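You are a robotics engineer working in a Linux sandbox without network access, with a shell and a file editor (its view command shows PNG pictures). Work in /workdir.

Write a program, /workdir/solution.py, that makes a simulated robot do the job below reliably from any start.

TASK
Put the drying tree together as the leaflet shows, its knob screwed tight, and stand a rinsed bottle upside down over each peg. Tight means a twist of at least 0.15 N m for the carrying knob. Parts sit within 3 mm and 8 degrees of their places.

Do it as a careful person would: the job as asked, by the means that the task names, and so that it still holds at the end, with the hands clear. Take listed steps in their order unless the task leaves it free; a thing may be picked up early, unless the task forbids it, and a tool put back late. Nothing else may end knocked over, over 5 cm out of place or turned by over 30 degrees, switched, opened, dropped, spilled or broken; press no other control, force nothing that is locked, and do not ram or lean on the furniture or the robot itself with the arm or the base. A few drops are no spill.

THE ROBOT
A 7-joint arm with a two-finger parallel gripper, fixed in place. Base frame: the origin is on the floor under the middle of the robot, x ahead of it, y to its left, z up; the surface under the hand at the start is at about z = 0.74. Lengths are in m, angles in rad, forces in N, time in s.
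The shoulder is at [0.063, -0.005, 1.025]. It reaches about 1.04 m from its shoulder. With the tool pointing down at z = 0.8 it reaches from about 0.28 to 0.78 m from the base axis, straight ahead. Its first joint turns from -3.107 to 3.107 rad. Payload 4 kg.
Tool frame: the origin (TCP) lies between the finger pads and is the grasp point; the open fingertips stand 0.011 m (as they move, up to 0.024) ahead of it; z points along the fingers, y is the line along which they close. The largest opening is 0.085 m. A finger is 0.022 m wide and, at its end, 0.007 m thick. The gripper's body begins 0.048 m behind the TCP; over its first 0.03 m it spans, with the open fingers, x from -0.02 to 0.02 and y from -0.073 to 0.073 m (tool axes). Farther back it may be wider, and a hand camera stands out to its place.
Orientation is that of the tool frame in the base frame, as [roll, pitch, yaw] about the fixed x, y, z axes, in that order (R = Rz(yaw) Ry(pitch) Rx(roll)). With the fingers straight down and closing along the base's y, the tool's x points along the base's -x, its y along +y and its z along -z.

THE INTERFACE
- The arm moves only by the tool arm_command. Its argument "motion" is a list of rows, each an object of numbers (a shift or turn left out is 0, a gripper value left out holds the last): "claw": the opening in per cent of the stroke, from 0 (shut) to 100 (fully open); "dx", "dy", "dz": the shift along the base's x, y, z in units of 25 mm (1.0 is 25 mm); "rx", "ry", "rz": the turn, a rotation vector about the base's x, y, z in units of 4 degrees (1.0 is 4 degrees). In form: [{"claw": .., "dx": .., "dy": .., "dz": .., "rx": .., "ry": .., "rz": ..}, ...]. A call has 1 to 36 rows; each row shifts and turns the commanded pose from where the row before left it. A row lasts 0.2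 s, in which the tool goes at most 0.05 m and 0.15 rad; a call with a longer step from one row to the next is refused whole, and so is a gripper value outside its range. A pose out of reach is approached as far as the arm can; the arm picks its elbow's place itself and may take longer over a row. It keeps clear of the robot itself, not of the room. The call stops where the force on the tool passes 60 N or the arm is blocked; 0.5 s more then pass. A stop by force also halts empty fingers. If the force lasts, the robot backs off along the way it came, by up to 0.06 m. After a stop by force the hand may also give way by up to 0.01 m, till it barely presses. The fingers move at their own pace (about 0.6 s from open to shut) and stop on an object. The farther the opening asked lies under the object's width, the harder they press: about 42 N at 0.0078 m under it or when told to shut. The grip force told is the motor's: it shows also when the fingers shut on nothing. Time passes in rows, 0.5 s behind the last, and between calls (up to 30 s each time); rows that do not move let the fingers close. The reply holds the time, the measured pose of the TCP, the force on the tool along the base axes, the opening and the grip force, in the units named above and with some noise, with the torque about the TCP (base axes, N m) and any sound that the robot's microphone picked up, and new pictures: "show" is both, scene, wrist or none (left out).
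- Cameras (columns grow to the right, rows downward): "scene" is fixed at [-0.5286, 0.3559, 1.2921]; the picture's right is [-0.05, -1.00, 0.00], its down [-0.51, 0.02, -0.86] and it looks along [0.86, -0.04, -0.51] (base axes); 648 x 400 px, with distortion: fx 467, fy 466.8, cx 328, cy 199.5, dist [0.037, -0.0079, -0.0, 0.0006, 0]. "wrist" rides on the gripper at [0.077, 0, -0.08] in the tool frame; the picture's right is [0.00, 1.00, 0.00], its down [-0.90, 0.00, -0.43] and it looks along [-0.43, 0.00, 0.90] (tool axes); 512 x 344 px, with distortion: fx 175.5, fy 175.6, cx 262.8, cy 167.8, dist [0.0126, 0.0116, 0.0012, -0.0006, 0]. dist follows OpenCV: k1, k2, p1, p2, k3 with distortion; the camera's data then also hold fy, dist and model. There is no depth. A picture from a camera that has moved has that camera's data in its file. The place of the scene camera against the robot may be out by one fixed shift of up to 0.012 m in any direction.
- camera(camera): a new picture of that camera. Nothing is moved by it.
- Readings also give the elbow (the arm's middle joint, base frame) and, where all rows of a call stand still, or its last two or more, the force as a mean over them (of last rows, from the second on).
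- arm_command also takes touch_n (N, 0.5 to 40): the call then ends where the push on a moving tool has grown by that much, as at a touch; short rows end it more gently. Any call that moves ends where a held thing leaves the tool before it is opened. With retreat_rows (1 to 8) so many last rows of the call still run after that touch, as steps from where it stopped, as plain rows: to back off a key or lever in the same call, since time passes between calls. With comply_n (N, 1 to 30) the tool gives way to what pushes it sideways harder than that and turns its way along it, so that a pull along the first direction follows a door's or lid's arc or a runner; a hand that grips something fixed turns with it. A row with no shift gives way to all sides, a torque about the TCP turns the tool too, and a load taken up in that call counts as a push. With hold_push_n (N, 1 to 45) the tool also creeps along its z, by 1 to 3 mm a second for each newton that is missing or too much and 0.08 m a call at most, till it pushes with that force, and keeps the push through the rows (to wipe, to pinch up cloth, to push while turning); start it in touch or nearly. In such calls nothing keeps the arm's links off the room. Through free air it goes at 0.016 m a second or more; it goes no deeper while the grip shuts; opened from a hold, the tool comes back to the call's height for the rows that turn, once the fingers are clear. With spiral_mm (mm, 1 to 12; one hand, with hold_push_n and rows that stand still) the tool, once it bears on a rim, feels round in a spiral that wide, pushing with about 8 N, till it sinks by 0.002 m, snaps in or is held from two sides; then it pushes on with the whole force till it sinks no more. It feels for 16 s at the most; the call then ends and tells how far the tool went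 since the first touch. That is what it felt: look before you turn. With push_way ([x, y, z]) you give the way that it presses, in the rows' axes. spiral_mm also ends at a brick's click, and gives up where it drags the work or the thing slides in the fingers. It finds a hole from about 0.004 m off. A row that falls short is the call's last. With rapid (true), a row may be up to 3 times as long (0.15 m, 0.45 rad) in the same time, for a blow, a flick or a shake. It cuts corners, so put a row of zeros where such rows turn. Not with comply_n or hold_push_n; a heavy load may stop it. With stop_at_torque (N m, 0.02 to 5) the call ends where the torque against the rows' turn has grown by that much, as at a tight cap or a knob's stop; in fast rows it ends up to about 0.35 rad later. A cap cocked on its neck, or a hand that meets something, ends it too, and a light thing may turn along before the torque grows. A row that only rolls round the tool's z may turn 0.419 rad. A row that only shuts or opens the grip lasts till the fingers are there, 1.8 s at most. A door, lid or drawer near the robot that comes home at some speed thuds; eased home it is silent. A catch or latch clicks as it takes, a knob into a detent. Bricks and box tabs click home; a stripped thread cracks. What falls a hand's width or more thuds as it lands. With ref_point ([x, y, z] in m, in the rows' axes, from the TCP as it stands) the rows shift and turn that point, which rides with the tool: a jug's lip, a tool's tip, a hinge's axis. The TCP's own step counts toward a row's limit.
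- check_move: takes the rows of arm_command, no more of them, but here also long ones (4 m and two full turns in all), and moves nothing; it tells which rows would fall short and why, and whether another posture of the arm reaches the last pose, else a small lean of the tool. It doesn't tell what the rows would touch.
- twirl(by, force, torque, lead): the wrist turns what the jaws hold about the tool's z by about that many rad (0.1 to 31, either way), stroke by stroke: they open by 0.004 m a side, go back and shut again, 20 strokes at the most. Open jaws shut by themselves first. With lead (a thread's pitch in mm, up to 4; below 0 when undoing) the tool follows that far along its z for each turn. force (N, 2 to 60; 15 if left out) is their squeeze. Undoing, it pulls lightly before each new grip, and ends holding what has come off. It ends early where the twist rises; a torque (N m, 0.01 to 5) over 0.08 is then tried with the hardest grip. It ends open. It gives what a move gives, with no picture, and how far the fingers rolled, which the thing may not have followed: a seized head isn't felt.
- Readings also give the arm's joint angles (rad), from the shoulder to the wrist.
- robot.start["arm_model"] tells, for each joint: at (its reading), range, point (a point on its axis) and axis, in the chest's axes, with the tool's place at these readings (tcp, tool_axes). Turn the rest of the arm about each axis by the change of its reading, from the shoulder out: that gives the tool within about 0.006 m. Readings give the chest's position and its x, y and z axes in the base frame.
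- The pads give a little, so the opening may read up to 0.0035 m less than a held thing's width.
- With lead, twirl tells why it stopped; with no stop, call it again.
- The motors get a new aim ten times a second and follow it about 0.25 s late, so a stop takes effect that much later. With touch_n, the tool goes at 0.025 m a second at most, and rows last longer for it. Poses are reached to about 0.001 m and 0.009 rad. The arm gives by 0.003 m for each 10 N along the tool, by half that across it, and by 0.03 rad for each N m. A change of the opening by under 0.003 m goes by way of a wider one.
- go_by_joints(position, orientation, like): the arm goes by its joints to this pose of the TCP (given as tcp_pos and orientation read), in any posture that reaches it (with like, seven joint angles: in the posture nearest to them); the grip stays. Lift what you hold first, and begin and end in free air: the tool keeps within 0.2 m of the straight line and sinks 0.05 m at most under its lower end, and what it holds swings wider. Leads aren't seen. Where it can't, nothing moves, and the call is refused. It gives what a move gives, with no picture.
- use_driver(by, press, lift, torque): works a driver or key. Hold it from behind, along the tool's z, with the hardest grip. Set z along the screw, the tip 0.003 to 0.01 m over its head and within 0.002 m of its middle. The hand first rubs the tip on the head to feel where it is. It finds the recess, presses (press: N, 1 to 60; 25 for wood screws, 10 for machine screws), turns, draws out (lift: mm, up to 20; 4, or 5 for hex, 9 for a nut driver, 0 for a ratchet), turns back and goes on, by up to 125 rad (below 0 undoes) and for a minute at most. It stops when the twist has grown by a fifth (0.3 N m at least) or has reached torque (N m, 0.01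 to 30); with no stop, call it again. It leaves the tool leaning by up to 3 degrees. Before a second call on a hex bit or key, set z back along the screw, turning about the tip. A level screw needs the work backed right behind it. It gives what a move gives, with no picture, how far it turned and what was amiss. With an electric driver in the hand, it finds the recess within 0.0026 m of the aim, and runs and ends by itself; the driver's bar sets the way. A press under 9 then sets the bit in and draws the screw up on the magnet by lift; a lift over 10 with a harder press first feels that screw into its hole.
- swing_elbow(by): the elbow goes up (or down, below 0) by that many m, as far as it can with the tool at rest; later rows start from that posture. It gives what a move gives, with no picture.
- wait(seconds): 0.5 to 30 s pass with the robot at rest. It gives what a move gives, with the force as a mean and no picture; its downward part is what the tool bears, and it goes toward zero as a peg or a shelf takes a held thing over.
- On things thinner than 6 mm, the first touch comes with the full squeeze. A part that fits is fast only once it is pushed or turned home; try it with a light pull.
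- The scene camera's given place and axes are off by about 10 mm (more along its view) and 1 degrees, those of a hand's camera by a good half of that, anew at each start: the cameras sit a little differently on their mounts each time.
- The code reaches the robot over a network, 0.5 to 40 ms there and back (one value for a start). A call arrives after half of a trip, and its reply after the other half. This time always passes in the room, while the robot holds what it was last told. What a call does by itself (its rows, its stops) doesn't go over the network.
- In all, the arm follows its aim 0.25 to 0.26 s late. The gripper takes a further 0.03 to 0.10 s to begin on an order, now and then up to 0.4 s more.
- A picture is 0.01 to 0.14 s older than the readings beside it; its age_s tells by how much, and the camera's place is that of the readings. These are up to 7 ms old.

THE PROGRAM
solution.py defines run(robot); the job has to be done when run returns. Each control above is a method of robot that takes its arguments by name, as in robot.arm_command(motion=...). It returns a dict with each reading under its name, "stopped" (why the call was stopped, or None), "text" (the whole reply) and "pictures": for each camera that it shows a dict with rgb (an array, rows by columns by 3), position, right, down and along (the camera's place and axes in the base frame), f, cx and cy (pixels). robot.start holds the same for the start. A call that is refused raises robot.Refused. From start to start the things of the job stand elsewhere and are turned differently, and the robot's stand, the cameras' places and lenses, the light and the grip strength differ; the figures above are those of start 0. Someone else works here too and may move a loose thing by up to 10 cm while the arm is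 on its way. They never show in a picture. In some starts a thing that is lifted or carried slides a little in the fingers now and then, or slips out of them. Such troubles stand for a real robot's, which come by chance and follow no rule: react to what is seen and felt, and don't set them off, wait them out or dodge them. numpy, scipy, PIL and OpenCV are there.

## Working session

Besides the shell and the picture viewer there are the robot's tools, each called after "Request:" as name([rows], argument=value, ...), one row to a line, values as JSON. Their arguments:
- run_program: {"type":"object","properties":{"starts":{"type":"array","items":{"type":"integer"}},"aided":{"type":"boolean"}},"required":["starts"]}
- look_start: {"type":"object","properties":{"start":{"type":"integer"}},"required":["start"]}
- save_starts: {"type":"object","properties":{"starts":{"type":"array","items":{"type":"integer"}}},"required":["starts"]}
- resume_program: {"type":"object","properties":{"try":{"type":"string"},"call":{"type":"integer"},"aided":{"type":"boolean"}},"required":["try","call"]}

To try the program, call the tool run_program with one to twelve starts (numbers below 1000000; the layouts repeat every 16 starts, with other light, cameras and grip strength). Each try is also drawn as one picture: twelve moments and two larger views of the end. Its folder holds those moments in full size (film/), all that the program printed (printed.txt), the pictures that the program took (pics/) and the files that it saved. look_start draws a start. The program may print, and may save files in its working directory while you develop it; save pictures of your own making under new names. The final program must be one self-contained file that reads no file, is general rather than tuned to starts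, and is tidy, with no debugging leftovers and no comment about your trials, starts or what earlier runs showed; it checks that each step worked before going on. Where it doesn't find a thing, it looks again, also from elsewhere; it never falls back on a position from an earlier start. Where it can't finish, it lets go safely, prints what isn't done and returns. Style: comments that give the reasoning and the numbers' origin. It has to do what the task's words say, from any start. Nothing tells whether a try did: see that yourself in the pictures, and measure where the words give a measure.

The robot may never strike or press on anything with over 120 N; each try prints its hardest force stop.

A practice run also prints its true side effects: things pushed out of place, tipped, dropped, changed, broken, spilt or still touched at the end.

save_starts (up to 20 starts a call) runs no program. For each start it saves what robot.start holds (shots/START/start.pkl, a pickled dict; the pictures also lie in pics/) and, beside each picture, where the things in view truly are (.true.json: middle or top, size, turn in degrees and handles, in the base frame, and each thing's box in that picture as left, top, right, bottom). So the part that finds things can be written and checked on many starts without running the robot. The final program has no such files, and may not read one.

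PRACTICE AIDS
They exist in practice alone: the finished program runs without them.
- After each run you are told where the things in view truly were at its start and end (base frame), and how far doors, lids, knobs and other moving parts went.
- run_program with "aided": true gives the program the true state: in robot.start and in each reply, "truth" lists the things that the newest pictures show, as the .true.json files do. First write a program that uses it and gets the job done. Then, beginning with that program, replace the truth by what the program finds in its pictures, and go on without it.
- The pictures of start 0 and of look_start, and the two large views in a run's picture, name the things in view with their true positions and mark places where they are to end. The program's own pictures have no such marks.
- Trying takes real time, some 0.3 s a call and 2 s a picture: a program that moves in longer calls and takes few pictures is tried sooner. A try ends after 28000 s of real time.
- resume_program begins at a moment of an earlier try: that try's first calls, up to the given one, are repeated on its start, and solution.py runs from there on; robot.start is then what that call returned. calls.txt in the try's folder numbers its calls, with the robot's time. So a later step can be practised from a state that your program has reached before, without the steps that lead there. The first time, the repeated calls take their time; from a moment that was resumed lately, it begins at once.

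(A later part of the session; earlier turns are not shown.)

```bash
cd /workdir && cat src/60_plan.py src/70_scout.py
```

```text
# --------------------------------------------------------------------------
# Planning: which grip, from which side, and by which way
# --------------------------------------------------------------------------

FINGER_GAP = 0.006  # on each side of a part; bottles lie 20 mm apart
HOVER = 0.08  # over a grip on the bench, so the fingers clear any loose part
HEADROOM = 0.035  # over a post or peg, for a part that has slid in the fingers
SWINGS = (0.0, 0.6, -0.6)  # of joint 3: the elbow on top, or to one side
# Joint changes that take the hand out of a tight place: up (shoulder back),
# in (elbow folded) or sideways.
RISE, FOLD, SWEEP = np.array([[0, -1, 0, 0, 0, 1, 0], [0, -1, 0, 1, 0, 0, 0], [1, 0, 0, 0, 0, 0, 0]])
ESCAPES = np.array([0.1 * RISE, 0.2 * RISE, 0.35 * RISE, 0.15 * RISE + 0.25 * FOLD,
                    0.15 * RISE + 0.25 * SWEEP, 0.15 * RISE - 0.25 * SWEEP])
LEVER = np.array([0.7, 0.7, 0.4, 0.5, 0.3, 0.3, 0.12])  # m at the hand per rad of each joint


# The tool's pose in a part's axes (or many such poses), the part's width
# there, and the room that is left for each finger when it is open.
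Grip = namedtuple("Grip", "pose width gap")


def opening(grip):
    return grip.width + 2 * grip.gap


def grip_pose(point, width, side, slant, twist, depth):
    """Slanted from a part's axis toward a side, and twisted about the fingers.
    Coming along the axis, their tips go 12 mm past the point; coming across
    it, a corner of each (they are 22 mm wide) goes depth past the axis."""
    across = 45 * DEG < slant < 135 * DEG
    past = (depth - 0.011 * abs(np.cos(slant))) / np.sin(slant) if across else 0.012
    return hand_pose(point, side, slant) @ pose(UP * (past - fingertip(width)), UP * twist)


def grips(thing):
    """The grips by which a part can be put into the tree, and their costs."""
    shape = thing.shape
    if thing.lies():
        # The fingers come from above, slanted toward the end that goes down,
        # so that the hand need not lie level to stand the part up.
        down = bearing(-thing.T[2, :3])
        ways = [(down + roll * DEG, slant * DEG, abs(roll) / 40 + (slant - 55) / 60)
                for roll in (0, -15, 15) for slant in (55, 62, 70, 80, 90)]
    else:
        # A knob that is held askew has to be taken anew before it is turned.
        ways = [(side * DEG, slant * DEG, slant / 40 + 0.5 * (slant > 0 and shape is KNOB))
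                for side in range(0, 360, 15) for slant in (0, 10, 20, 30)]
    poses, costs = [], []
    for point, (side, slant, cost), twist in itertools.product(shape.grips, ways, (0, np.pi)):
        # 8 mm under a bottle's axis, the tips are still over a tray's 14 mm rim.
        T = grip_pose(point, shape.width, side, slant, twist, 0.008)
        if np.dot(T[:2, 0], point[:2]) <= 0:  # a star's hub is on the camera's side
            poses.append(T)
            # From behind a bottle the camera sees little of how it sits.
            costs.append(cost + 1.5 * (thing.lies() and T[2, 0] > 0))
    return Grip(np.array(poses), shape.width, FINGER_GAP), np.array(costs)


def makeshift_grips(thing):
    """Kinds of grips, with their costs, that only get a fallen part out of a
    tight place. It may have rolled against something, so that no finger fits
    beside it: then a bottle is taken by its neck, and the others end to end."""
    shape, ends = thing.shape, UP * length(thing.shape)
    if shape is BOTTLE:
        kinds = [(np.outer((0.5, 0.7, 0.9), ends), shape.width, 0.004, 0),
                 ([UP * 0.006], NECK, 0.0035, 0)]
    elif shape.paint == "green":
        kinds = [(shape.grips, shape.width, 0.004, 0)]
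    else:
        kinds = [(np.outer((0.2, 0.5, 0.8), ends), shape.width, 0.005, 0),
                 ([ends / 2], ends[2], 0.007, 90)]
    for points, width, gap, twist in kinds:
        ways = itertools.product(points, range(0, 360, 15), [90] if twist else range(0, 181, 15),
                                 (twist, twist + 180))
        poses = np.array([grip_pose(point, width, *np.multiply(angles, DEG), 0.005)
                          for point, *angles in ways])
        slants = np.arccos(np.clip(-(thing.T @ poses)[:, 2, 2], -1, 1)) / DEG
        if slants.min() < 50:
            yield Grip(poses[slants < 50], width, gap), slants[slants < 50] / 40


class World:
    """What is known to stand where, and what the arm can do among it."""

    def __init__(self, chain):
        self.chain, self.room, self.things = chain, None, []
        self.held, self.hold = None, None  # a thing, and its pose in tool axes
        self.doubt = 0.0  # shuffles the costs, so that a plan that failed is not repeated
        self.dice = np.random.default_rng(0)

    def all(self, shape, mounted=None):
        return [thing for thing in self.things
                if thing.shape is shape and mounted in (None, thing.place is not None)]

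    def gaps(self, q, width, loaded=False):
        """The least distance of the arm from the room and the things, per
        posture. The fingertips' place is known best: theirs counts threefold."""
        tool, joints, _ = self.chain.forward(q)
        balls = hand_balls(round(width, 3))
        weights = np.where(balls[:, 2] > -0.035, 1.0 if loaded else 3.0, 1.0)
        if loaded and self.held:
            load = part_balls(self.held.shape)
            balls = np.r_[balls, np.c_[apply(self.hold, load[:, :3]), load[:, 3]]]
        centres = balls[:, :3] @ tool[:, :3, :3].transpose(0, 2, 1) + tool[:, None, :3, 3]
        links = [joints[:, k] + s * (joints[:, k + 2] - joints[:, k])
                 for k in (1, 3) for s in np.arange(0.1, 1.01, 0.15)]
        centres = np.concatenate([centres, np.stack(links, 1)], 1)
        radii = np.r_[balls[:, 3], [0.052] * len(links)]  # the links are 0.09 m thick
        weights = np.r_[weights, np.ones(len(radii) - len(weights))]

        rods = self.room.rods + [(*apply(thing.T, np.array([solid.a, solid.b])), solid.r)
                                 for thing in self.things if thing is not self.held
                                 for solid in thing.shape.solids]
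        a, b, r = (np.array(column, np.float32) for column in zip(*rods))
        half, middle = norm(b - a) / 2, (a + b) / 2
        axis, points = (b - a) / (2 * half[:, None]), centres.reshape(-1, 3).astype(np.float32)
        along = points @ axis.T - np.sum(middle * axis, 1)
        squared = np.sum(points ** 2, 1)[:, None] - 2 * points @ middle.T + np.sum(middle ** 2, 1)
        across = np.sqrt(np.maximum(squared - along ** 2, 0))
        away = np.sqrt((np.maximum(across - r, 0) ** 2 +
                        np.maximum(abs(along) - half, 0) ** 2).min(1))
        for normal, offset in self.room.planes:
            away = np.minimum(away, offset - points @ normal)
        return ((away.reshape(len(q), -1) - radii) * weights).min(1)

    def columns(self, poses, rise, swing):
        """For tool poses: postures up the vertical line over each, and a cost."""
        steps = np.linspace(0, rise, 2 + int(rise / 0.03))
        q = np.stack([self.chain.solve(shifted(poses, UP * z), swing) for z in steps], 1)
        cost = self.chain.strain(q.reshape(-1, 7)).reshape(q.shape[:2]).max(1)
        smooth = abs(np.diff(q, axis=1)).max((1, 2)) < 0.5
        return q, np.where(smooth, cost, np.inf) + self.doubt * self.dice.random(len(q))

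    def crowding(self, q, width, least=0.007):
        """A cost for coming within 25 mm of anything on the way up through
        these postures; infinite within least. A load counts at the top."""
        gap = self.gaps(q, width).min()
        if self.held:
            gap = min(gap, self.gaps(q[-1:], width, True)[0])
        return np.inf if gap < least else 2 * max(0.0, 1 - gap / 0.025)

    def choose(self, poses, rise, width, q_now, costs=0.0):
        """The best of these tool poses to come down on from rise above it:
        its number, and the posture at the top."""
        for swing in SWINGS:
            q, cost = self.columns(poses, rise, swing)
            cost += costs + 0.1 * np.nan_to_num(abs(q[:, -1] - q_now).max(1))
            best = (np.inf,)
            for i in np.argsort(cost):
                if cost[i] >= best[0]:
                    break
                best = min(best, (cost[i] + self.crowding(q[i], width), i))
            if len(best) > 1:
                return best[1], q[best[1], -1]
        raise Refusal("no free pose within reach")

    def plan(self, thing, grip, costs, hover, seats, rise):
        """The best of these grips with which a thing can also be brought to
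        one of the seats, and the posture over it."""
        width = opening(grip)
        # A makeshift grip may all but brush what lies beside the part.
        least = 0.007 if grip.gap == FINGER_GAP else 0.002
        puts = seats[None] @ grip.pose[:, None]
        for swing, put_swing in itertools.product(SWINGS, SWINGS):
            q_take, take = self.columns(thing.T @ grip.pose, hover, swing)
            # Pairs of a grip and a seat; fingers that point upward are of no use.
            which, seat = np.nonzero((take[:, None] < np.inf) & (puts[..., 2, 2] < 0.1))
            if len(which) == 0:
                continue
            q_put, put = self.columns(puts[which, seat], rise, put_swing)
            cost = (take + costs)[which] + put
            cost += 0.1 * np.nan_to_num(abs(q_put[:, -1] - q_take[which, -1]).max(1))
            crowded, best = {}, (np.inf,)
            for pair in np.argsort(cost):
                i = which[pair]
                if cost[pair] >= best[0]:
                    break
                if i not in crowded:
                    crowded[i] = self.crowding(q_take[i], width, least)
                if cost[pair] + crowded[i] < best[0]:
                    best = min(best, (cost[pair] + crowded[i] + self.crowding(q_put[pair], width), i))
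            if len(best) > 1:
                return grip._replace(pose=grip.pose[best[1]]), q_take[best[1], -1]
        raise Refusal(f"no way to grip the {thing.shape.name}")

    def escapes(self, q):
        """Postures near q that may lead out of a tight place; straight up, too."""
        T = self.chain.forward(q[None])[0][0]
        raised = self.chain.solve(np.array([shifted(T, UP * z) for z in (0.06, 0.13)]), q[2])
        return [near for near in (*raised, *(q + ESCAPES)) if abs(near - q).max() < 0.8]

    def route(self, start, goal, width):
        """Postures to pass through, straight in the joints from each to the
        next. Where the escapes give no way, random detours are added."""
        least = min(0.01, self.gaps(np.array([start, goal]), width, True).min() - 0.002)
        near = np.array(self.escapes(start) + self.escapes(goal))
        detours = (start + goal) / 2 + 0.3 * RISE + self.dice.normal(0, 0.4, (30, 7))
        for vias in (near, np.r_[near, detours]):
            vias = np.clip(vias, self.chain.low + 0.1, self.chain.high - 0.1)
            postures = np.r_[[start, goal], vias[self.gaps(vias, width, True) > least]]
            way = self.shortest(postures, width, least)
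            if way:
                return postures[way]
        raise Refusal("no free way for the arm")

    def shortest(self, postures, width, least):
        """The shortest way from posture 0 to posture 1 that keeps 40 mm clear,
        as far as any does. A leg is checked, in steps of 20 mm at the hand,
        only once it lies on the best way so far."""
        cost = 0.15 + abs(postures[:, None] - postures).max(2)
        cost += self.doubt * self.dice.random(cost.shape)
        checked = set()
        while True:
            total, before = dijkstra(cost, indices=0, return_predecessors=True)
            if total[1] == np.inf:
                return None
            way = [1]
            while way[0] != 0:
                way.insert(0, before[way[0]])
            legs = set(itertools.pairwise(way)) - checked
            if not legs:
                return way
            checked |= legs
            for i, k in legs:
                a, b = postures[i], postures[k]
                gaps = self.gaps(np.linspace(a, b, 2 + int(norm((b - a) * LEVER) / 0.02)), width, True)
                crowding = np.sum(np.maximum(1 - gaps / 0.04, 0) ** 2)
                cost[i, k] += crowding if gaps.min() > least else np.inf

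# --------------------------------------------------------------------------
# Getting about and looking round
# --------------------------------------------------------------------------

# How well a pose is known before a fit: shift x, y, z, then turn about them.
STANDING = (FREE, FREE, 1e-4, 1e-4, 1e-4, FREE)  # flat on the bench
LYING = (FREE, FREE, 0.001, 1e-4, 1e-4, FREE)  # level, on the bench or in a tray
RESTING = (FREE, FREE, 0.005, 0.1, 0.1, FREE)  # perhaps on a rim or another part
SEEN = (0.01, 0.01, 0.001, 0.008, 0.008, 0.2)  # found before; may have been nudged
SEATED = (0.0007, 0.0007, 0.0005, 0.008, 0.008, 0.04)  # within a bore's play
PEGGED = (0.002, 0.002, 0.0005, 0.008, 0.008, 0.04)  # within a bottle's play on its peg
VIEWING = 0.28  # tool height for looking round: the fingers clear the finished tree
CLEAR = 0.35  # a tool height above all that stands on the bench
TOUCH = 3  # N; the least that stands clear of the force reading's noise


class Scout:
    """Moves the hand through free air, and keeps the world up to date."""

    def __init__(self, robot):
        self.arm = Arm(robot)
        self.eye = Eye(robot.start["pictures"]["wrist"]["rgb"])
        self.world = World(Chain(robot.start))
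        self.things = self.world.things
        self.dish = None
        self.tree_moved = False
        self.unsure_near = None  # where things may no longer be as they were seen
        self.overviews = []  # the latest pictures of wide stretches of the bench

    def travel(self, goal, T):
        """Go to the tool pose T, in the posture goal, by a free route."""
        arm = self.arm
        if norm(difference(arm.T, T)[:3]) < 0.02 and abs(goal - arm.q).max() < 0.3:
            arm.line(T)
            return
        way = self.world.route(arm.q, goal, arm.width)
        # In legs short enough for the arm to go straight from joints to joints.
        stops = [q for a, b in itertools.pairwise(way) if abs(b - a).max() > 1e-6
                 for q in np.linspace(a, b, 2 + int(abs(b - a)[:6].max() / 0.9))[1:]]
        for q in stops:
            self.leg(q, T if q is stops[-1] else None)

    def leg(self, q, T=None, splits=2):
        """Go straight in the joints to q. The robot may find no way for a long
        leg and yet one for each half of it."""
        try:
            self.arm.by_joints(self.world.chain.forward(q[None])[0][0] if T is None else T, q)
        except Refusal:
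            if splits == 0:
                raise
            self.leg((self.arm.q + q) / 2, None, splits - 1)
            self.leg(q, T, splits - 1)

    def rise(self, height):
        """Straight up to this height over the bench, if the tool is lower."""
        arm = self.arm
        if arm.T[2, 3] < TABLE + height:
            arm.line(shifted(arm.T, UP * (TABLE + height - arm.T[2, 3])), step=0.014)

    def look(self):
        view, held = View(self.arm.picture(), self.eye), self.world.held
        if held:
            held.T = view.tool @ self.world.hold
            view.behind_load = view.cover(self.dish, [held]) < 1
        return view

    def look_from(self, point, side, tilt=0.0):
        """A picture from about this place, or none if the hand cannot go there."""
        options = [(hand_pose(point + UP * up + self.world.room.back * back, side + turn, tilt),
                    10 * (up + abs(back)) + abs(turn))
                   for up in (0, 0.04) for back in (0, -0.05) for turn in (0, -0.4, 0.4)]
        poses, costs = map(np.array, zip(*options))
        try:
            i, q = self.world.choose(poses, 0, self.arm.width, self.arm.q, costs)
            self.travel(q, poses[i])
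        except Refusal:
            return []
        return [self.look()]

    def sides(self, point, turns):
        """Stations over a point, the camera turned by these angles from the
        bench's back, in the order that suits the wrist."""
        sense = np.sign(self.arm.q[6]) * DEG
        return [(point, bearing(self.world.room.back) + sense * turn) for turn in turns]

    def match(self, thing, views):
        """View.match, over several pictures."""
        counts, shares = np.transpose([view.match(thing, self.things) for view in views])
        return counts.sum(), counts @ shares / max(counts.sum(), 1)

    def agrees(self, thing, view, share=0.7):
        count, found = view.match(thing, self.things)
        return count >= 20 and found >= share

    def look_round(self):
        """Pictures to all sides from where the hand starts, which is known to
        be free."""
        arm, chain = self.arm, self.world.chain
        views = [self.look()]
        self.rise(CLEAR)
        out = arm.T[:3, 3] - chain.shoulder
        point = chain.shoulder + min(0.44, norm(out[:2])) * heading(bearing(out))
        point[2] = TABLE + CLEAR
        for turn in np.sign(arm.q[6]) * np.array([90, 0, -90]) * DEG:
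            T = hand_pose(point, bearing(out) + turn, 20 * DEG * (turn == 0))
            for swing in SWINGS:
                try:
                    arm.by_joints(T, chain.solve(T[None], swing)[0])
                except Refusal:
                    continue
                views.append(self.look())
                break
        self.world.room = Room(views)
        return views

    def viewing(self):
        """The tool's height for looking round; a load hangs up to 0.1 m lower."""
        return VIEWING + 0.1 * bool(self.world.held)

    def stations(self, near):
        """Places to look from, all over the bench, the nearest to a point first."""
        room = self.world.room
        alongs = np.arange(room.ends[1] - 0.18, room.ends[0] + 0.1, -0.22)
        ahead = bearing(room.back)
        places = [(room.spot(along, depth, self.viewing()), ahead + turn * DEG, tilt * DEG)
                  for along in alongs
                  for depth, turn, tilt in ((0.18, 0, 15), (0.14, 80, 0), (0.22, -80, 0))]
        return sorted(places, key=lambda place: norm(place[0][:2] - near[:2]))

    def find_dish(self, views):
        """Find the dish and measure it from several sides. The first time,
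        that also tells how the camera sits on the hand."""
        room, known = self.world.room, self.eye.calibrated
        near = (self.dish if known else self.arm).T[:3, 3]
        for station in self.stations(near)[:8]:
            # Others move a thing by 0.1 m at most.
            places = [at for at in room.round_patches(views) if not known or norm(at - near) < 0.15]
            if places:
                if self.dish is None:
                    self.dish = Thing(DISH, pose(places[0]))
                    self.things.append(self.dish)
                self.move_tree(shifted(self.dish.T, places[0] - self.dish.T[:3, 3]))
                views = self.circle_dish()
                if len(views) >= 3 and self.measure_dish(views):
                    self.tree_moved = False
                    return views
            views = views[-1:] + self.look_from(*station)
        raise Trouble("the drip dish was not found")

    def circle_dish(self):
        """The post's width shows its turn. Steps of 67.5 degrees spread the
        views evenly over its faces, so that blur does not bias it."""
        room, place = self.world.room, self.dish.T[:3, 3]
        low = len(self.tree()) == 1 and not self.world.held  # 27 mm over the bare post
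        stations = self.sides(place + UP * (0.2 if low else self.viewing()), (101, 34, -34, -101))
        if not self.eye.calibrated:  # the camera's own turn shows only from off the post's axis
            stations += [(place + UP * VIEWING + 0.04 * room.back + along * room.right,
                          bearing(room.back), 15 * DEG) for along in (0.2, -0.17)]
        return [view for station in stations for view in self.look_from(*station)]

    def refind_dish(self):
        """Rise clear of the tree, wherever it is now, and look for it."""
        self.rise(self.viewing())
        stations = self.sides(self.dish.T[:3, 3] + UP * self.viewing(), (90, -90))
        self.find_dish([view for station in stations for view in self.look_from(*station)])

    def tree(self):
        return [self.dish] + [thing for thing in self.things if thing.place]

    def move_tree(self, T):
        """The dish has the pose T; what is on it has gone along."""
        move = T @ inverse(self.dish.T)
        for thing in self.tree():
            thing.T = move @ thing.T

    def fit_tree(self, views, spread, reaches, **options):
        was = self.dish.T
        self.eye.fit([(self.dish, views, spread)], self.things, reaches, **options)
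        found, self.dish.T = self.dish.T, was
        self.move_tree(found)

    def measure_dish(self, views):
        first = not self.eye.calibrated
        self.fit_tree(views, STANDING, (14, 10, 6, 4, 3), mount=first, creases=False)
        counts, shares = np.transpose([view.match(self.dish, self.things) for view in views])
        found = np.sum(counts >= 20) >= 3 and shares[counts >= 20].min() >= 0.6
        if first:
            self.eye.calibrated, self.eye.mount = found, self.eye.mount if found else np.eye(4)
            for view in views:
                view.place()
        if found:
            self.eye.fit_turn(self.tree(), views[:4], self.things)
            self.fit_tree(views, (*STANDING[:5], 0.05), (4, 3, 2, 2), mount=first)
            self.fit_stars(views)
        return found

    def fit_stars(self, views):
        stars = [thing for thing in self.tree() if thing.shape.paint == "green"]
        for star in stars:
            self.eye.fit([(star, views, SEATED)], self.things, (7, 4, 2, 2), creases=False)
        return stars

    def see_tree(self, view):
        """Refit the dish and the stars on it, and see that they have not moved.
        If they had, hardly any of their outline would lie on an edge."""
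        before = {thing: thing.T for thing in self.tree()}
        self.fit_tree([view], (0.002, 0.002, 1e-4, 1e-4, 1e-4, 0.005), (6, 4, 2, 2))
        marks = [self.dish] + self.fit_stars([view])
        counts, shares = np.transpose([view.match(thing, self.things) for thing in marks])
        shift = norm(self.dish.T[:3, 3] - before[self.dish][:3, 3])
        share = counts @ shares / max(counts.sum(), 1)
        # Seen at a slant, the tree's distance comes out up to 2 mm wrong.
        slanted = view.tool[2, 2] > -np.cos(40 * DEG)
        if counts.sum() < 40 or share < 0.6 or slanted and shift < 0.0025:
            for thing, T in before.items():
                thing.T = T
        if counts.sum() >= 40 and (share < 0.35 or shift > 0.005):
            self.tree_moved = True
            raise Trouble("the dish is no longer where it was")

    def missing(self):
        return [shape for shape, count in KIT if len(self.world.all(shape)) < count]

    def detect(self, views):
        """Add the missing parts that two or more of these pictures agree on.
        A print on a leaflet is flat and small, and the other kit's parts have
        other outlines, so these fail."""
        for shape in self.missing():
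            guesses = [(score, T, view) for view in views for score, T in view.guesses(shape)]
            for _, T, view in sorted(guesses, key=lambda guess: -guess[0])[:50]:
                thing = Thing(shape, T)
                if shape in self.missing() and self.could_be(thing):
                    if self.confirm(thing, view, views) and self.could_be(thing):
                        self.things.append(thing)

    def could_be(self, thing):
        """On the bench, and not where one of its kind is known to be?"""
        return self.world.room.on_bench(thing.middle(), -0.01) and all(
            norm(other.middle() - thing.middle()) > 0.028 for other in self.world.all(thing.shape))

    def confirm(self, thing, view, views):
        """Fit a guess from one picture to the others."""
        fits = []
        # A footprint hardly tells end from end.
        for thing.T in [thing.T, thing.reversed()] if thing.lies() else [thing.T]:
            self.eye.fit([(thing, [view], RESTING)], self.things, (8, 5, 3), creases=False)
            if not self.agrees(thing, view, 0.5):
                continue
            seen_in = sorted(views, key=lambda v: -v.match(thing, self.things)[0])[:4]
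            self.eye.fit([(thing, seen_in, RESTING)], self.things, (8, 5, 3, 2), creases=False)
            good = [v for v in seen_in if self.agrees(thing, v)]
            # A strip of white paper or floor can have four fifths of a lying
            # sleeve's outline, in the odd picture.
            strip = thing.shape is SLEEVE and thing.lies()
            if len(good) >= 2 and not (strip and self.match(thing, seen_in)[1] < 0.8):
                fits.append((sum(v.closeness(thing, self.things) for v in good), thing.T, good))
        if fits:
            _, thing.T, good = max(fits, key=lambda fit: fit[0])
            self.settle(thing, good)
        return bool(fits)

    def settle(self, thing, views):
        """Height and lean are measured poorly. So a part that seems to rest
        nearly flat is taken to do just that, unless it fits worse by a tenth."""
        was, share, axis = thing.T, self.match(thing, views)[1], thing.T[:3, 2]
        for tilt, height, _ in thing.shape.rests:
            if abs(lean(was) - tilt) < 8 * DEG:
                flat = np.cos(tilt) * UP + np.sin(tilt) * heading(bearing(axis))
                thing.T = nudged(was, np.r_[UP * (TABLE + height - was[2, 3]), np.cross(axis, flat)])
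                spread = LYING if tilt == 90 * DEG else STANDING
                self.eye.fit([(thing, views, spread)], self.things, (8, 5, 3, 2), creases=False)
                if self.match(thing, views)[1] < share - 0.1:
                    thing.T = was

    def review(self, views):
        """Strike off the loose parts that these pictures should show and do
        not. If they have only been nudged, they are found again at once."""
        for thing in [thing for thing in self.things if thing not in self.tree()]:
            counts, shares = np.transpose([view.match(thing, self.things) for view in views])
            if np.sum(counts >= 30) >= 2 and shares[counts >= 30].max() < 0.65:
                self.things.remove(thing)

    def search(self, near, views=(), most=9):
        """Look near a point, and farther for as long as a part is missing."""
        views, self.unsure_near = list(views), None
        for station in self.stations(near)[:most]:
            fresh = self.look_from(*station) if len(views) < 3 or self.missing() else []
            views += fresh
            if fresh and len(views) >= 3:
                self.review(views[-3:])
                self.detect(views[-8:])
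        self.overviews = (self.overviews + views)[-16:]

    def survey(self):
        """Find the bench, the dish and all the parts."""
        self.arm.claw(STROKE)
        wide = self.look_round()
        views = self.find_dish(wide)
        for view in wide:
            view.place()
        room = self.world.room = Room(wide + views)
        middle = self.dish.T[:3, 3] @ room.right
        for along in (middle - 0.36, room.ends[1] - 0.16):
            views += self.look_from(room.spot(along, 0.19, VIEWING), bearing(room.back), 15 * DEG)
        self.world.room = Room(wide + views)
        self.detect(views[-8:])
        self.search(self.dish.T[:3, 3], views)

    def track(self, thing, views, spread=SEEN, least=0.6):
        """Refit a thing in new pictures. Tells whether it is still about there."""
        was = thing.T
        self.eye.fit([(thing, views, spread)], self.things, (10, 6, 3, 2), creases=False)
        count, share = self.match(thing, views)
        if count < 12 or share < least:
            thing.T = was
        return thing.T is not was

    def lose(self, thing, why):
        """Strike a part off; it will be looked for anew."""
        self.things.remove(thing)
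        self.unsure_near = thing.middle()
        raise Trouble(f"the {thing.shape.name} {why}")
```

```bash
cd /workdir && cat src/80_job.py
```

```text
# --------------------------------------------------------------------------
# Handling
# --------------------------------------------------------------------------

# Once a part is on its post, rubbing pushes with up to 3 N (then the dish
# slides), and that is no reason to stop.
RUBBING = 6


class Place:
    """Where one part belongs: at a point in the axes of the part that bears
    it, down a post or peg that ends at the height top."""

    def __init__(self, shape, base, point, top):
        self.shape, self.base, self.point = shape, base, np.array(point)
        self.depth = top - point[2]

    def seats(self):
        """The part's pose there, in all the ways in which it may be turned."""
        seat = upright(self.base.T @ pose(self.point))
        return np.array([seat @ yawed(angle * DEG)
                         for angle in np.arange(0, 360, 360 / (self.shape.turns or 48))])

    def distance(self, thing):
        return norm(thing.middle() - Thing(self.shape, self.seats()[0]).middle())

    def holds(self, thing):
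        """A part that is down on its post or peg has less play than the task's
        3 mm and 8 degrees; one that is not is off by far more. Pictures may
        add 3 mm."""
        turn = min(norm(difference(seat, thing.T)[3:]) for seat in self.seats())
        return (self.distance(thing) < 0.006 and
                (turn if self.shape.paint == "green" else lean(thing.T)) < 8 * DEG)


class Hand(Scout):
    """Takes parts and puts them down, looking before and after each step."""

    def __init__(self, robot):
        super().__init__(robot)
        self.grip = None
        # The held part's pose in tool axes, as gripped or after the last slide;
        # the pose that fitted the picture best then, and how well.
        self.first_hold = self.seeming_hold = self.first_score = None
        self.taken = None  # how it lay, and the tool's pose and posture there

    @contextmanager
    def dip(self):
        """Whatever happens down there, the hand comes straight up again."""
        top = self.arm.T[2, 3]
        try:
            yield
        finally:
            self.rise(top - TABLE)

    def hover(self, T):
        """How far a part with this pose has to be lifted: off the post, if need be."""
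        on_post = norm((T - self.dish.T)[:2, 3]) < 0.02
        return max(HOVER, on_post * (TABLE + STUD_TOP + 0.02 - T[2, 3]))

    def pick(self, place):
        """A loose part for this place, with a grip and the posture over it; or
        none. One that is in the way there goes first; then far ones, while the
        tree leaves the most ways open."""
        world = self.world
        loose = sorted(world.all(place.shape, mounted=False), key=lambda thing: (
            place.distance(thing) > 0.07,
            world.doubt * world.dice.random() - norm(thing.middle() - world.chain.shoulder)))
        for thing in loose:
            # The turn of a sleeve's bore shows only when it stands.
            if not (thing.shape is SLEEVE and thing.lies()):
                with suppress(Refusal):
                    return thing, *world.plan(thing, *grips(thing), self.hover(thing.T),
                                              place.seats(), place.depth + HEADROOM)
        return None

    def take(self, thing, grip, q):
        """Grip a loose part and lift it."""
        arm, world, shape = self.arm, self.world, thing.shape
        planned, hover = thing.T, UP * self.hover(thing.T)
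        arm.claw(opening(grip))
        self.travel(q, shifted(planned @ grip.pose, hover))
        view = self.look()
        if not self.track(thing, [view]):
            self.lose(thing, "is no longer where it was")
        self.settle(thing, [view])
        change = difference(planned, thing.T)
        if norm(change[:3]) > 0.01 or norm(change[3:]) > 8 * DEG:
            self.unsure_near = thing.middle()
            raise Trouble(f"the {shape.name} has moved")
        T = thing.T @ grip.pose
        if shape is SLEEVE and not thing.lies():
            self.eye.fit_turn([thing], [view], self.things)
        if not arm.can_reach(T):
            raise Trouble(f"the arm cannot reach the {shape.name} that way")
        arm.line(shifted(T, hover))
        with self.dip():
            # A touch in the last 3 mm is a tip on the tray, and does no harm.
            if not arm.line(T, touch_n=TOUCH) and arm.T[2, 3] > T[2, 3] + 0.003:
                self.unsure_near = thing.middle()
                raise Trouble(f"the hand touched something on its way to the {shape.name}")
            arm.claw(0)
            if abs(arm.width - grip.width) > 0.005:
                arm.claw(opening(grip))
                self.unsure_near = thing.middle()
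                raise Trouble(f"the fingers did not close on the {shape.name}")
            # Closing pads centre the part and set its axis square to them.
            hold = inverse(arm.T) @ thing.T
            point, axis = apply(inverse(arm.T), T[:3, 3]), hold[:3, 2]
            hold = pose(point * (1, 0, 1), np.cross(axis, axis * (1, 0, 1))) @ shifted(hold, -point)
            world.held, world.hold, self.first_hold = thing, hold, hold
            self.grip, self.taken = grip, (arm.T @ hold, T, q)
            self.first_score, self.seeming_hold = self.fit_held(self.look(), hold, 0.004, 0.07, 8)
        self.check_grip()

    def check_grip(self):
        """See that the part is still between the fingers. The opening may read
        up to 3.5 mm under its width."""
        arm, world, thing = self.arm, self.world, self.world.held
        if thing and (arm.reply["stopped"] or arm.width < self.grip.width - 0.004):
            arm.claw(0)
            if arm.width < 0.003:
                thing.T, world.held = arm.T @ world.hold, None
                self.rise(0.15)  # clear of it, however it has landed
                self.lose(thing, "slipped out of the fingers")

    def fit_held(self, view, hold, slide=0.001, swing=0.012, reach=4):
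        """Fit the held part, which can slide and swing between the pads, may
        roll about the stretch that is gripped, and hardly moves in any other
        way. Gives the fit's score and the part's pose in tool axes."""
        thing, tool = self.world.held, view.tool
        thing.T = tool @ hold
        # The spread about the TCP in tool axes, carried over to the part's origin.
        lever, axis = thing.T[:3, 3] - tool[:3, 3], thing.T[:3, 2]
        M = np.kron(np.eye(2), tool[:3, :3])
        M[:3, 3:] = np.cross(tool[:3, :3].T, lever).T
        spread = M * (slide, 0.0005, slide, 0.008, swing, 0.008)
        roll = 0.05 * np.r_[np.cross(axis, lever), axis]
        reaches = [r for r in (12, 8, 4, 3, 2, 2) if r <= reach]
        self.eye.fit([(thing, [view], spread @ spread.T + np.outer(roll, roll))],
                     self.things, reaches)
        return view.closeness(thing, self.things), inverse(tool) @ thing.T

    def see_held(self, view):
        """Measure how the part sits in the fingers. So near the lens, a small
        error of the camera's place looks like a slide. So slides are measured
        against the picture taken on gripping, and believed only where they fit
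        clearly better; a swing only where it fits better still."""
        world, seeming = self.world, self.seeming_hold
        score = self.fit_held(view, seeming)[0]
        if score < max(self.first_score - 0.1, 0.5):
            slides = [pose((x, 0, z)) for x, z in [(0, 0), (0, 0.008), (0.008, 0), (-0.008, 0)]]
            swings = [pose(turn=(0, angle * DEG, 0)) for angle in (7, -7, 15, -15)]
            bar = max(score + 0.12, 0.5)
            for starts, swing in ((slides, 0.012), (slides + swings, 0.1)):
                slid = max((self.fit_held(view, start @ seeming, 0.006, swing, 12)
                            for start in starts), key=lambda fit: fit[0])
                if slid[0] > bar:
                    score, self.seeming_hold = slid
                    bar = score + 0.04
            if self.seeming_hold is not seeming:
                self.first_hold = self.first_hold @ inverse(seeming) @ self.seeming_hold
        if score > 0.4:
            world.hold = self.fit_held(view, self.first_hold)[1]
        world.held.T = view.tool @ world.hold
        if score <= 0.4:
            raise Trouble(f"the {world.held.shape.name} does not show in the fingers as it should")

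    def release(self):
        thing = self.world.held
        thing.T, self.world.held = self.arm.T @ self.world.hold, None
        self.arm.claw(opening(self.grip))

    def set_down(self, seats=None):
        """Put the held part down in one of these poses, or as it lay before;
        failing that, take the hand back to where it gripped, which was free."""
        arm, world = self.arm, self.world
        rest, T, q = self.taken
        if seats is None:
            turns = range(0, 360, 15) if world.held.shape.turns == 0 else [0]
            seats = np.array([rest @ yawed(turn * DEG) for turn in turns])
        poses, hover = seats @ inverse(world.hold), self.hover(rest)
        with suppress(Refusal):
            i, q = world.choose(poses, hover, opening(self.grip), arm.q, 1 + poses[:, 2, 2])
            T = poses[i]
        self.travel(q, shifted(T, UP * hover))
        with self.dip():
            if arm.line(shifted(T, UP * 0.005), touch_n=TOUCH):
                arm.line(shifted(T, UP * -0.005), step=0.001, touch_n=TOUCH)
            self.check_grip()
            self.release()

    def spare_seats(self, thing):
        """Sets of poses on bare spots of the bench from which a part can be
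        taken in the usual way, or will be a step nearer to that."""
        shape, world = thing.shape, self.world
        spots = [spot for spot in world.room.bare_spots(self.overviews)
                 if 0.35 < norm((spot - world.chain.shoulder)[:2]) < 0.75 and
                 all(norm((spot - other.middle())[:2]) > 0.09 for other in self.things)]
        spots.sort(key=lambda spot: norm(spot - thing.middle()) + world.doubt * world.dice.random())
        standing = [np.eye(4)] + [Thing(shape, np.eye(4)).reversed()] * (shape is SLEEVE)
        lying = [pose(UP * height, (0, tilt, 0)) @ pose(-UP * length(shape) / 2, UP * roll * DEG)
                 for tilt, height, _ in shape.rests if tilt == 90 * DEG for roll in range(0, 360, 60)]
        for rests in [lying] if shape.turns == 0 else [standing, lying]:
            if rests and spots:
                yield np.array([pose(spot, UP * turn * DEG) @ rest for spot in spots[:4]
                                for turn in range(0, 360, 30) for rest in rests])

    def shift(self, shape):
        """No such part can be put into the tree from where it is: move one to
        a bare spot first."""
        world = self.world
        for thing in sorted(world.all(shape, mounted=False), key=lambda _: world.dice.random()):
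            for seats, (grip, costs) in itertools.product(self.spare_seats(thing),
                                                          makeshift_grips(thing)):
                try:
                    grip, q = world.plan(thing, grip, costs, self.hover(thing.T), seats, HOVER)
                except Refusal:
                    continue
                self.take(thing, grip, q)
                self.set_down(seats)
                if lean(thing.T) > 135 * DEG and shape is SLEEVE:  # its ends are alike
                    thing.T = thing.reversed()
                return
        raise Trouble(f"no {shape.name} that can be gripped was found")

    def force(self):
        """The mean force on the tool at rest; it is good to 0.3 N."""
        return np.array(self.arm.call("wait", seconds=0.5)["mean force"])

    def engaged(self):
        """Whether the held part is on its post, and not on top of it: lifted
        by a hair and moved sideways, it then meets the post."""
        arm, T = self.arm, self.arm.T
        across = heading(bearing(T[:3, 1]))  # the pads bear this way best
        pushes = []
        for side in (1, -1):
            arm.line(shifted(T, 0.0015 * UP + 0.0022 * side * across))
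            pushes.append(-self.force() @ across)
        arm.line(T)
        return pushes[0] - pushes[1] > 1.5

    def put(self, place):
        """Slide the held part down its post or peg, and let go."""
        arm, world, thing = self.arm, self.world, self.world.held
        name, top = thing.shape.name, place.depth
        i, q = world.choose(place.seats() @ inverse(world.hold), top + HEADROOM,
                            opening(self.grip), arm.q)

        def aim(height):
            return shifted(place.seats()[i] @ inverse(world.hold), UP * height)

        def measure():
            self.check_grip()
            view = self.look()
            self.see_held(view)
            self.see_tree(view)
            return difference(aim(0), arm.T)

        def lower(start, aside):
            """In stages, since each takes out what the one before went astray;
            the square post begins 16 mm under the top. The last one creeps."""
            stages = [(z, 0.005) for z in (top - 0.006, top - 0.013, top - 0.026) if 0.003 < z < start]
            for z, step in stages + [(0.003, 0.005), (-0.001, 0.001)]:
                limit = RUBBING if arm.T[2, 3] < aim(top - 0.022)[2, 3] else TOUCH
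                if not arm.line(shifted(aim(z), aside), step=step, touch_n=limit):
                    break

        self.travel(q, aim(top + HEADROOM))
        with self.dip():
            for _ in range(5):
                off = measure()
                if norm(off[:2]) < 0.002 and off[2] < top + 0.013 and norm(off[3:]) < 2 * DEG:
                    break
                arm.line(aim(top + 0.01), step=0.01, touch_n=TOUCH)
            else:
                raise Trouble(f"the {name} could not be lined up")
            unloaded, aside = np.array(arm.reply["mean force"]), np.zeros(3)
            for catch in range(7):
                lower(off[2], aside)
                off = measure()
                push = (arm.reply["mean force"] - unloaded) * (1, 1, 0)
                # A held part's height is known to some 3 mm. The knob goes only
                # 8 mm down its stud, so there the hand feels for it as well.
                if off[2] < 0.005 and (top > 0.02 or self.engaged()):
                    break
                # Give way to a post that pushes sideways. On a flat end, feel
                # round in steps of about a bore's play.
                if norm(push) > 1:
                    aside = off[:3] * (1, 1, 0) + 0.001 * push / norm(push)
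                else:
                    aside = 0.0005 * (2 + catch // 2) * heading(catch * 144 * DEG)
                arm.line(shifted(aim(max(off[2], 0) + 0.002), aside))
            else:
                self.tree_moved = True  # for all that is known
                raise Trouble(f"the {name} caught {1000 * off[2]:.0f} mm over its seat")
            self.release()
            thing.T, thing.place = place.seats()[i], place

    def sits(self, thing, views, least=0.5):
        """Whether these pictures show a part in its place."""
        was = thing.T
        if not (self.track(thing, views, PEGGED if thing.shape is BOTTLE else SEATED, least) and
                thing.place.holds(thing)):
            thing.T = was
        return thing.T is not was

    def inspect(self, thing):
        """See that a part has stayed in its place. Where the picture from
        here leaves doubt, look from three more sides."""
        view = self.look()
        self.see_tree(view)
        if not self.sits(thing, [view]):
            self.judge(thing)

    def look_over(self, point):
        stations = self.sides(point * (1, 1, 0) + UP * (TABLE + VIEWING), (110, 0, -110))
        views = [view for station in stations for view in self.look_from(*station)]
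        if not views:
            raise Trouble("the hand cannot get over the tree")
        for view in views:
            self.see_tree(view)
        return views

    def judge(self, thing):
        views = self.look_over(thing.middle())
        if self.sits(thing, views):
            return
        if not self.track(thing, views, RESTING):
            self.lose(thing, "is not to be seen in its place")
        if not thing.place.holds(thing):
            thing.place = None
            raise Trouble(f"the {thing.shape.name} does not sit right")


# --------------------------------------------------------------------------
# The job
# --------------------------------------------------------------------------

ATTEMPTS = 10  # for each step
PUTS = 3  # with one grip
TWIST = 0.25  # N m; 0.15 is asked for, and the wrist's reading is noisy
LEAD = 1.25  # mm a turn, as for an M8 stud


class Job(Hand):

    def __init__(self, robot):
        super().__init__(robot)
        self.home = self.arm.T
        self.tight = self.knob_jammed = False
        self.failed_puts = 0  # with the present grip
        self.vain_searches = 0

    def persist(self, step, *arguments):
        """Do a step. After a trouble, find out how things stand and try anew,
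        with other grips and ways. Tells whether the step was done."""
        for attempt in range(ATTEMPTS):
            self.world.doubt = 0.15 * attempt
            try:
                self.check_grip()
                if self.tree_moved:
                    self.refind_dish()
                step(*arguments)
                return True
            except Trouble as trouble:
                print(f"Trouble: {trouble}")
        return False

    def occupant(self, place):
        return next((thing for thing in self.things if thing.place is place), None)

    def recover(self, place):
        """Find out how things lie after a mishap. A part that went missing
        near its place may have dropped into it."""
        near, seat = self.unsure_near, place.seats()[0]
        if place.shape in self.missing() and norm((near - seat[:3, 3])[:2]) < 0.04:
            views = self.look_over(seat[:3, 3])
            thing = Thing(place.shape, seat)
            thing.place = place
            if not self.occupant(place) and self.sits(thing, views, 0.7):
                self.things.append(thing)
        self.search(near)

    def fetch(self, place):
        """Get a part for this place into the hand."""
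        world, shape = self.world, place.shape
        if not world.all(shape, mounted=False) and self.vain_searches < 2:
            self.search(self.dish.T[:3, 3], most=24)
            self.vain_searches += not world.all(shape, mounted=False)
        for _ in range(3):  # a sleeve may have to be freed first and stood up then
            choice = self.pick(place)
            if choice:
                self.failed_puts = 0
                return self.take(*choice)
            self.failed_puts = PUTS  # a makeshift grip is not for the tree
            self.shift(shape)
        raise Trouble(f"the {shape.name} cannot be brought to its place")

    def fill(self, place):
        """Bring a part to its place, from wherever the last attempt ended."""
        world, thing = self.world, self.world.held
        if thing and (self.failed_puts >= PUTS or thing.shape is not place.shape):
            self.set_down()
            if thing.shape is KNOB and thing.lies():  # its ends look much alike
                thing.T = thing.reversed()
        if self.unsure_near is not None and not world.held:
            self.recover(place)
        if not world.held and not self.occupant(place):
            self.fetch(place)
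        if world.held:
            self.failed_puts += 1
            self.put(place)
        self.inspect(self.occupant(place))

    def tighten(self, place):
        """Screw the knob down, the hand in line with the post."""
        arm, world = self.arm, self.world
        if not self.occupant(place):
            self.fill(place)
        knob = self.occupant(place)
        grip, costs = grips(knob)
        poses = upright(knob.T) @ grip.pose[costs == 0]
        i, q = world.choose(poses, 0.04, opening(grip), arm.q)
        arm.claw(opening(grip))
        self.travel(q, shifted(poses[i], UP * 0.04))
        self.see_knob(knob)
        T = shifted(poses[i], (self.dish.T - poses[i])[:3, 3] * (1, 1, 0))
        with self.dip():
            arm.line(shifted(T, UP * 0.025))
            if not arm.line(T, touch_n=TOUCH):
                raise Trouble("the hand touched something on its way to the knob")
            if self.knob_jammed:  # back to the start of the thread
                arm.call("twirl", by=-7, force=20, lead=-LEAD)
            # The thread takes 38 rad, and a call gives some 15.
            for _ in range(5):
                stopped = arm.call("twirl", by=31, force=20, torque=TWIST, lead=LEAD)["stopped"]
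                if stopped:
                    break
            knob.T = shifted(knob.T, UP * (arm.T[2, 3] - T[2, 3]))
            arm.claw(opening(grip))
        # From above its height is known to some 2 mm. One that has jammed
        # stops within a turn, 6 mm high.
        proud = self.see_knob(knob)
        firm = "rose to the torque" in (stopped or "")
        self.tight, self.knob_jammed = firm and proud < 0.004, firm and proud >= 0.004
        if not self.tight:
            raise Trouble(f"the knob stands {1000 * proud:.0f} mm high; turning ended so: {stopped}")

    def see_knob(self, knob):
        """See that the knob is on its stud, and how far it has yet to go down."""
        view = self.look()
        self.see_tree(view)
        if not self.track(knob, [view], (0.0005, 0.0005, 0.005, 0.008, 0.008, FREE), 0.4):
            self.judge(knob)
        home = STACK[-1][1] - THREAD
        knob.place.point[2] = np.clip(knob.T[2, 3] - TABLE, home, home + THREAD)
        return knob.T[2, 3] - TABLE - home

    def pegs(self, star):
        """A star's pegs. The hand comes at them best from the left or right,
        so those in front and behind go first, while it is still free there."""
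        out = heading(bearing(star.T[:3, 3] - self.world.chain.shoulder))
        places = [Place(BOTTLE, star, (x, y, DISC_TOP), PEG_TOP) for x, y, _ in star.shape.grips]
        return sorted(places, key=lambda place: -abs(star.T[:3, :3] @ place.point @ out))

    def finish(self, pegs):
        """Look at all the bottles once more, and put right what is not."""
        for place in pegs:
            if not self.occupant(place):
                self.fill(place)
        views = self.look_over(self.dish.T[:3, 3])
        for thing in self.world.all(BOTTLE, mounted=True):
            if self.match(thing, views)[0] >= 40 and not self.sits(thing, views):
                self.judge(thing)

    def work(self):
        """The leaflet's steps in their order. Each rests on the one before,
        except that one bottle does not depend on another."""
        self.survey()
        places = [Place(shape, self.dish, (0, 0, height), STUD_TOP) for shape, height in STACK]
        steps = [(self.fill, place) for place in places] + [(self.tighten, places[-1])]
        if all(self.persist(*step) for step in steps):
            pegs = [peg for place in places[::2] for peg in self.pegs(self.occupant(place))]
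            for place in pegs:
                self.persist(self.fill, place)
            self.persist(self.finish, pegs)

    def withdraw(self):
        """Let go of anything that is held, and go back to over where the hand began."""
        if self.world.held:
            self.set_down()
        self.rise(VIEWING)
        if self.world.room:
            self.look_from(self.home[:3, 3] * (1, 1, 0) + UP * (TABLE + CLEAR),
                           bearing(self.home[:3, 0]))

    def report(self):
        undone = [f"{count - len(self.world.all(shape, mounted=True))} x {shape.name} not in place"
                  for shape, count in KIT if len(self.world.all(shape, mounted=True)) < count]
        undone += ["knob not tight"] * (not self.tight) + ["hand not empty"] * bool(self.world.held)
        print("Not done: " + "; ".join(undone) if undone else "The tree and all its bottles are up.")


def run(robot):
    job = Job(robot)
    try:
        job.work()
    except Trouble as trouble:
        print(f"Stopped: {trouble}")
    job.tree_moved = False  # no need to look for the dish any more
    job.persist(job.withdraw)
    job.report()
```

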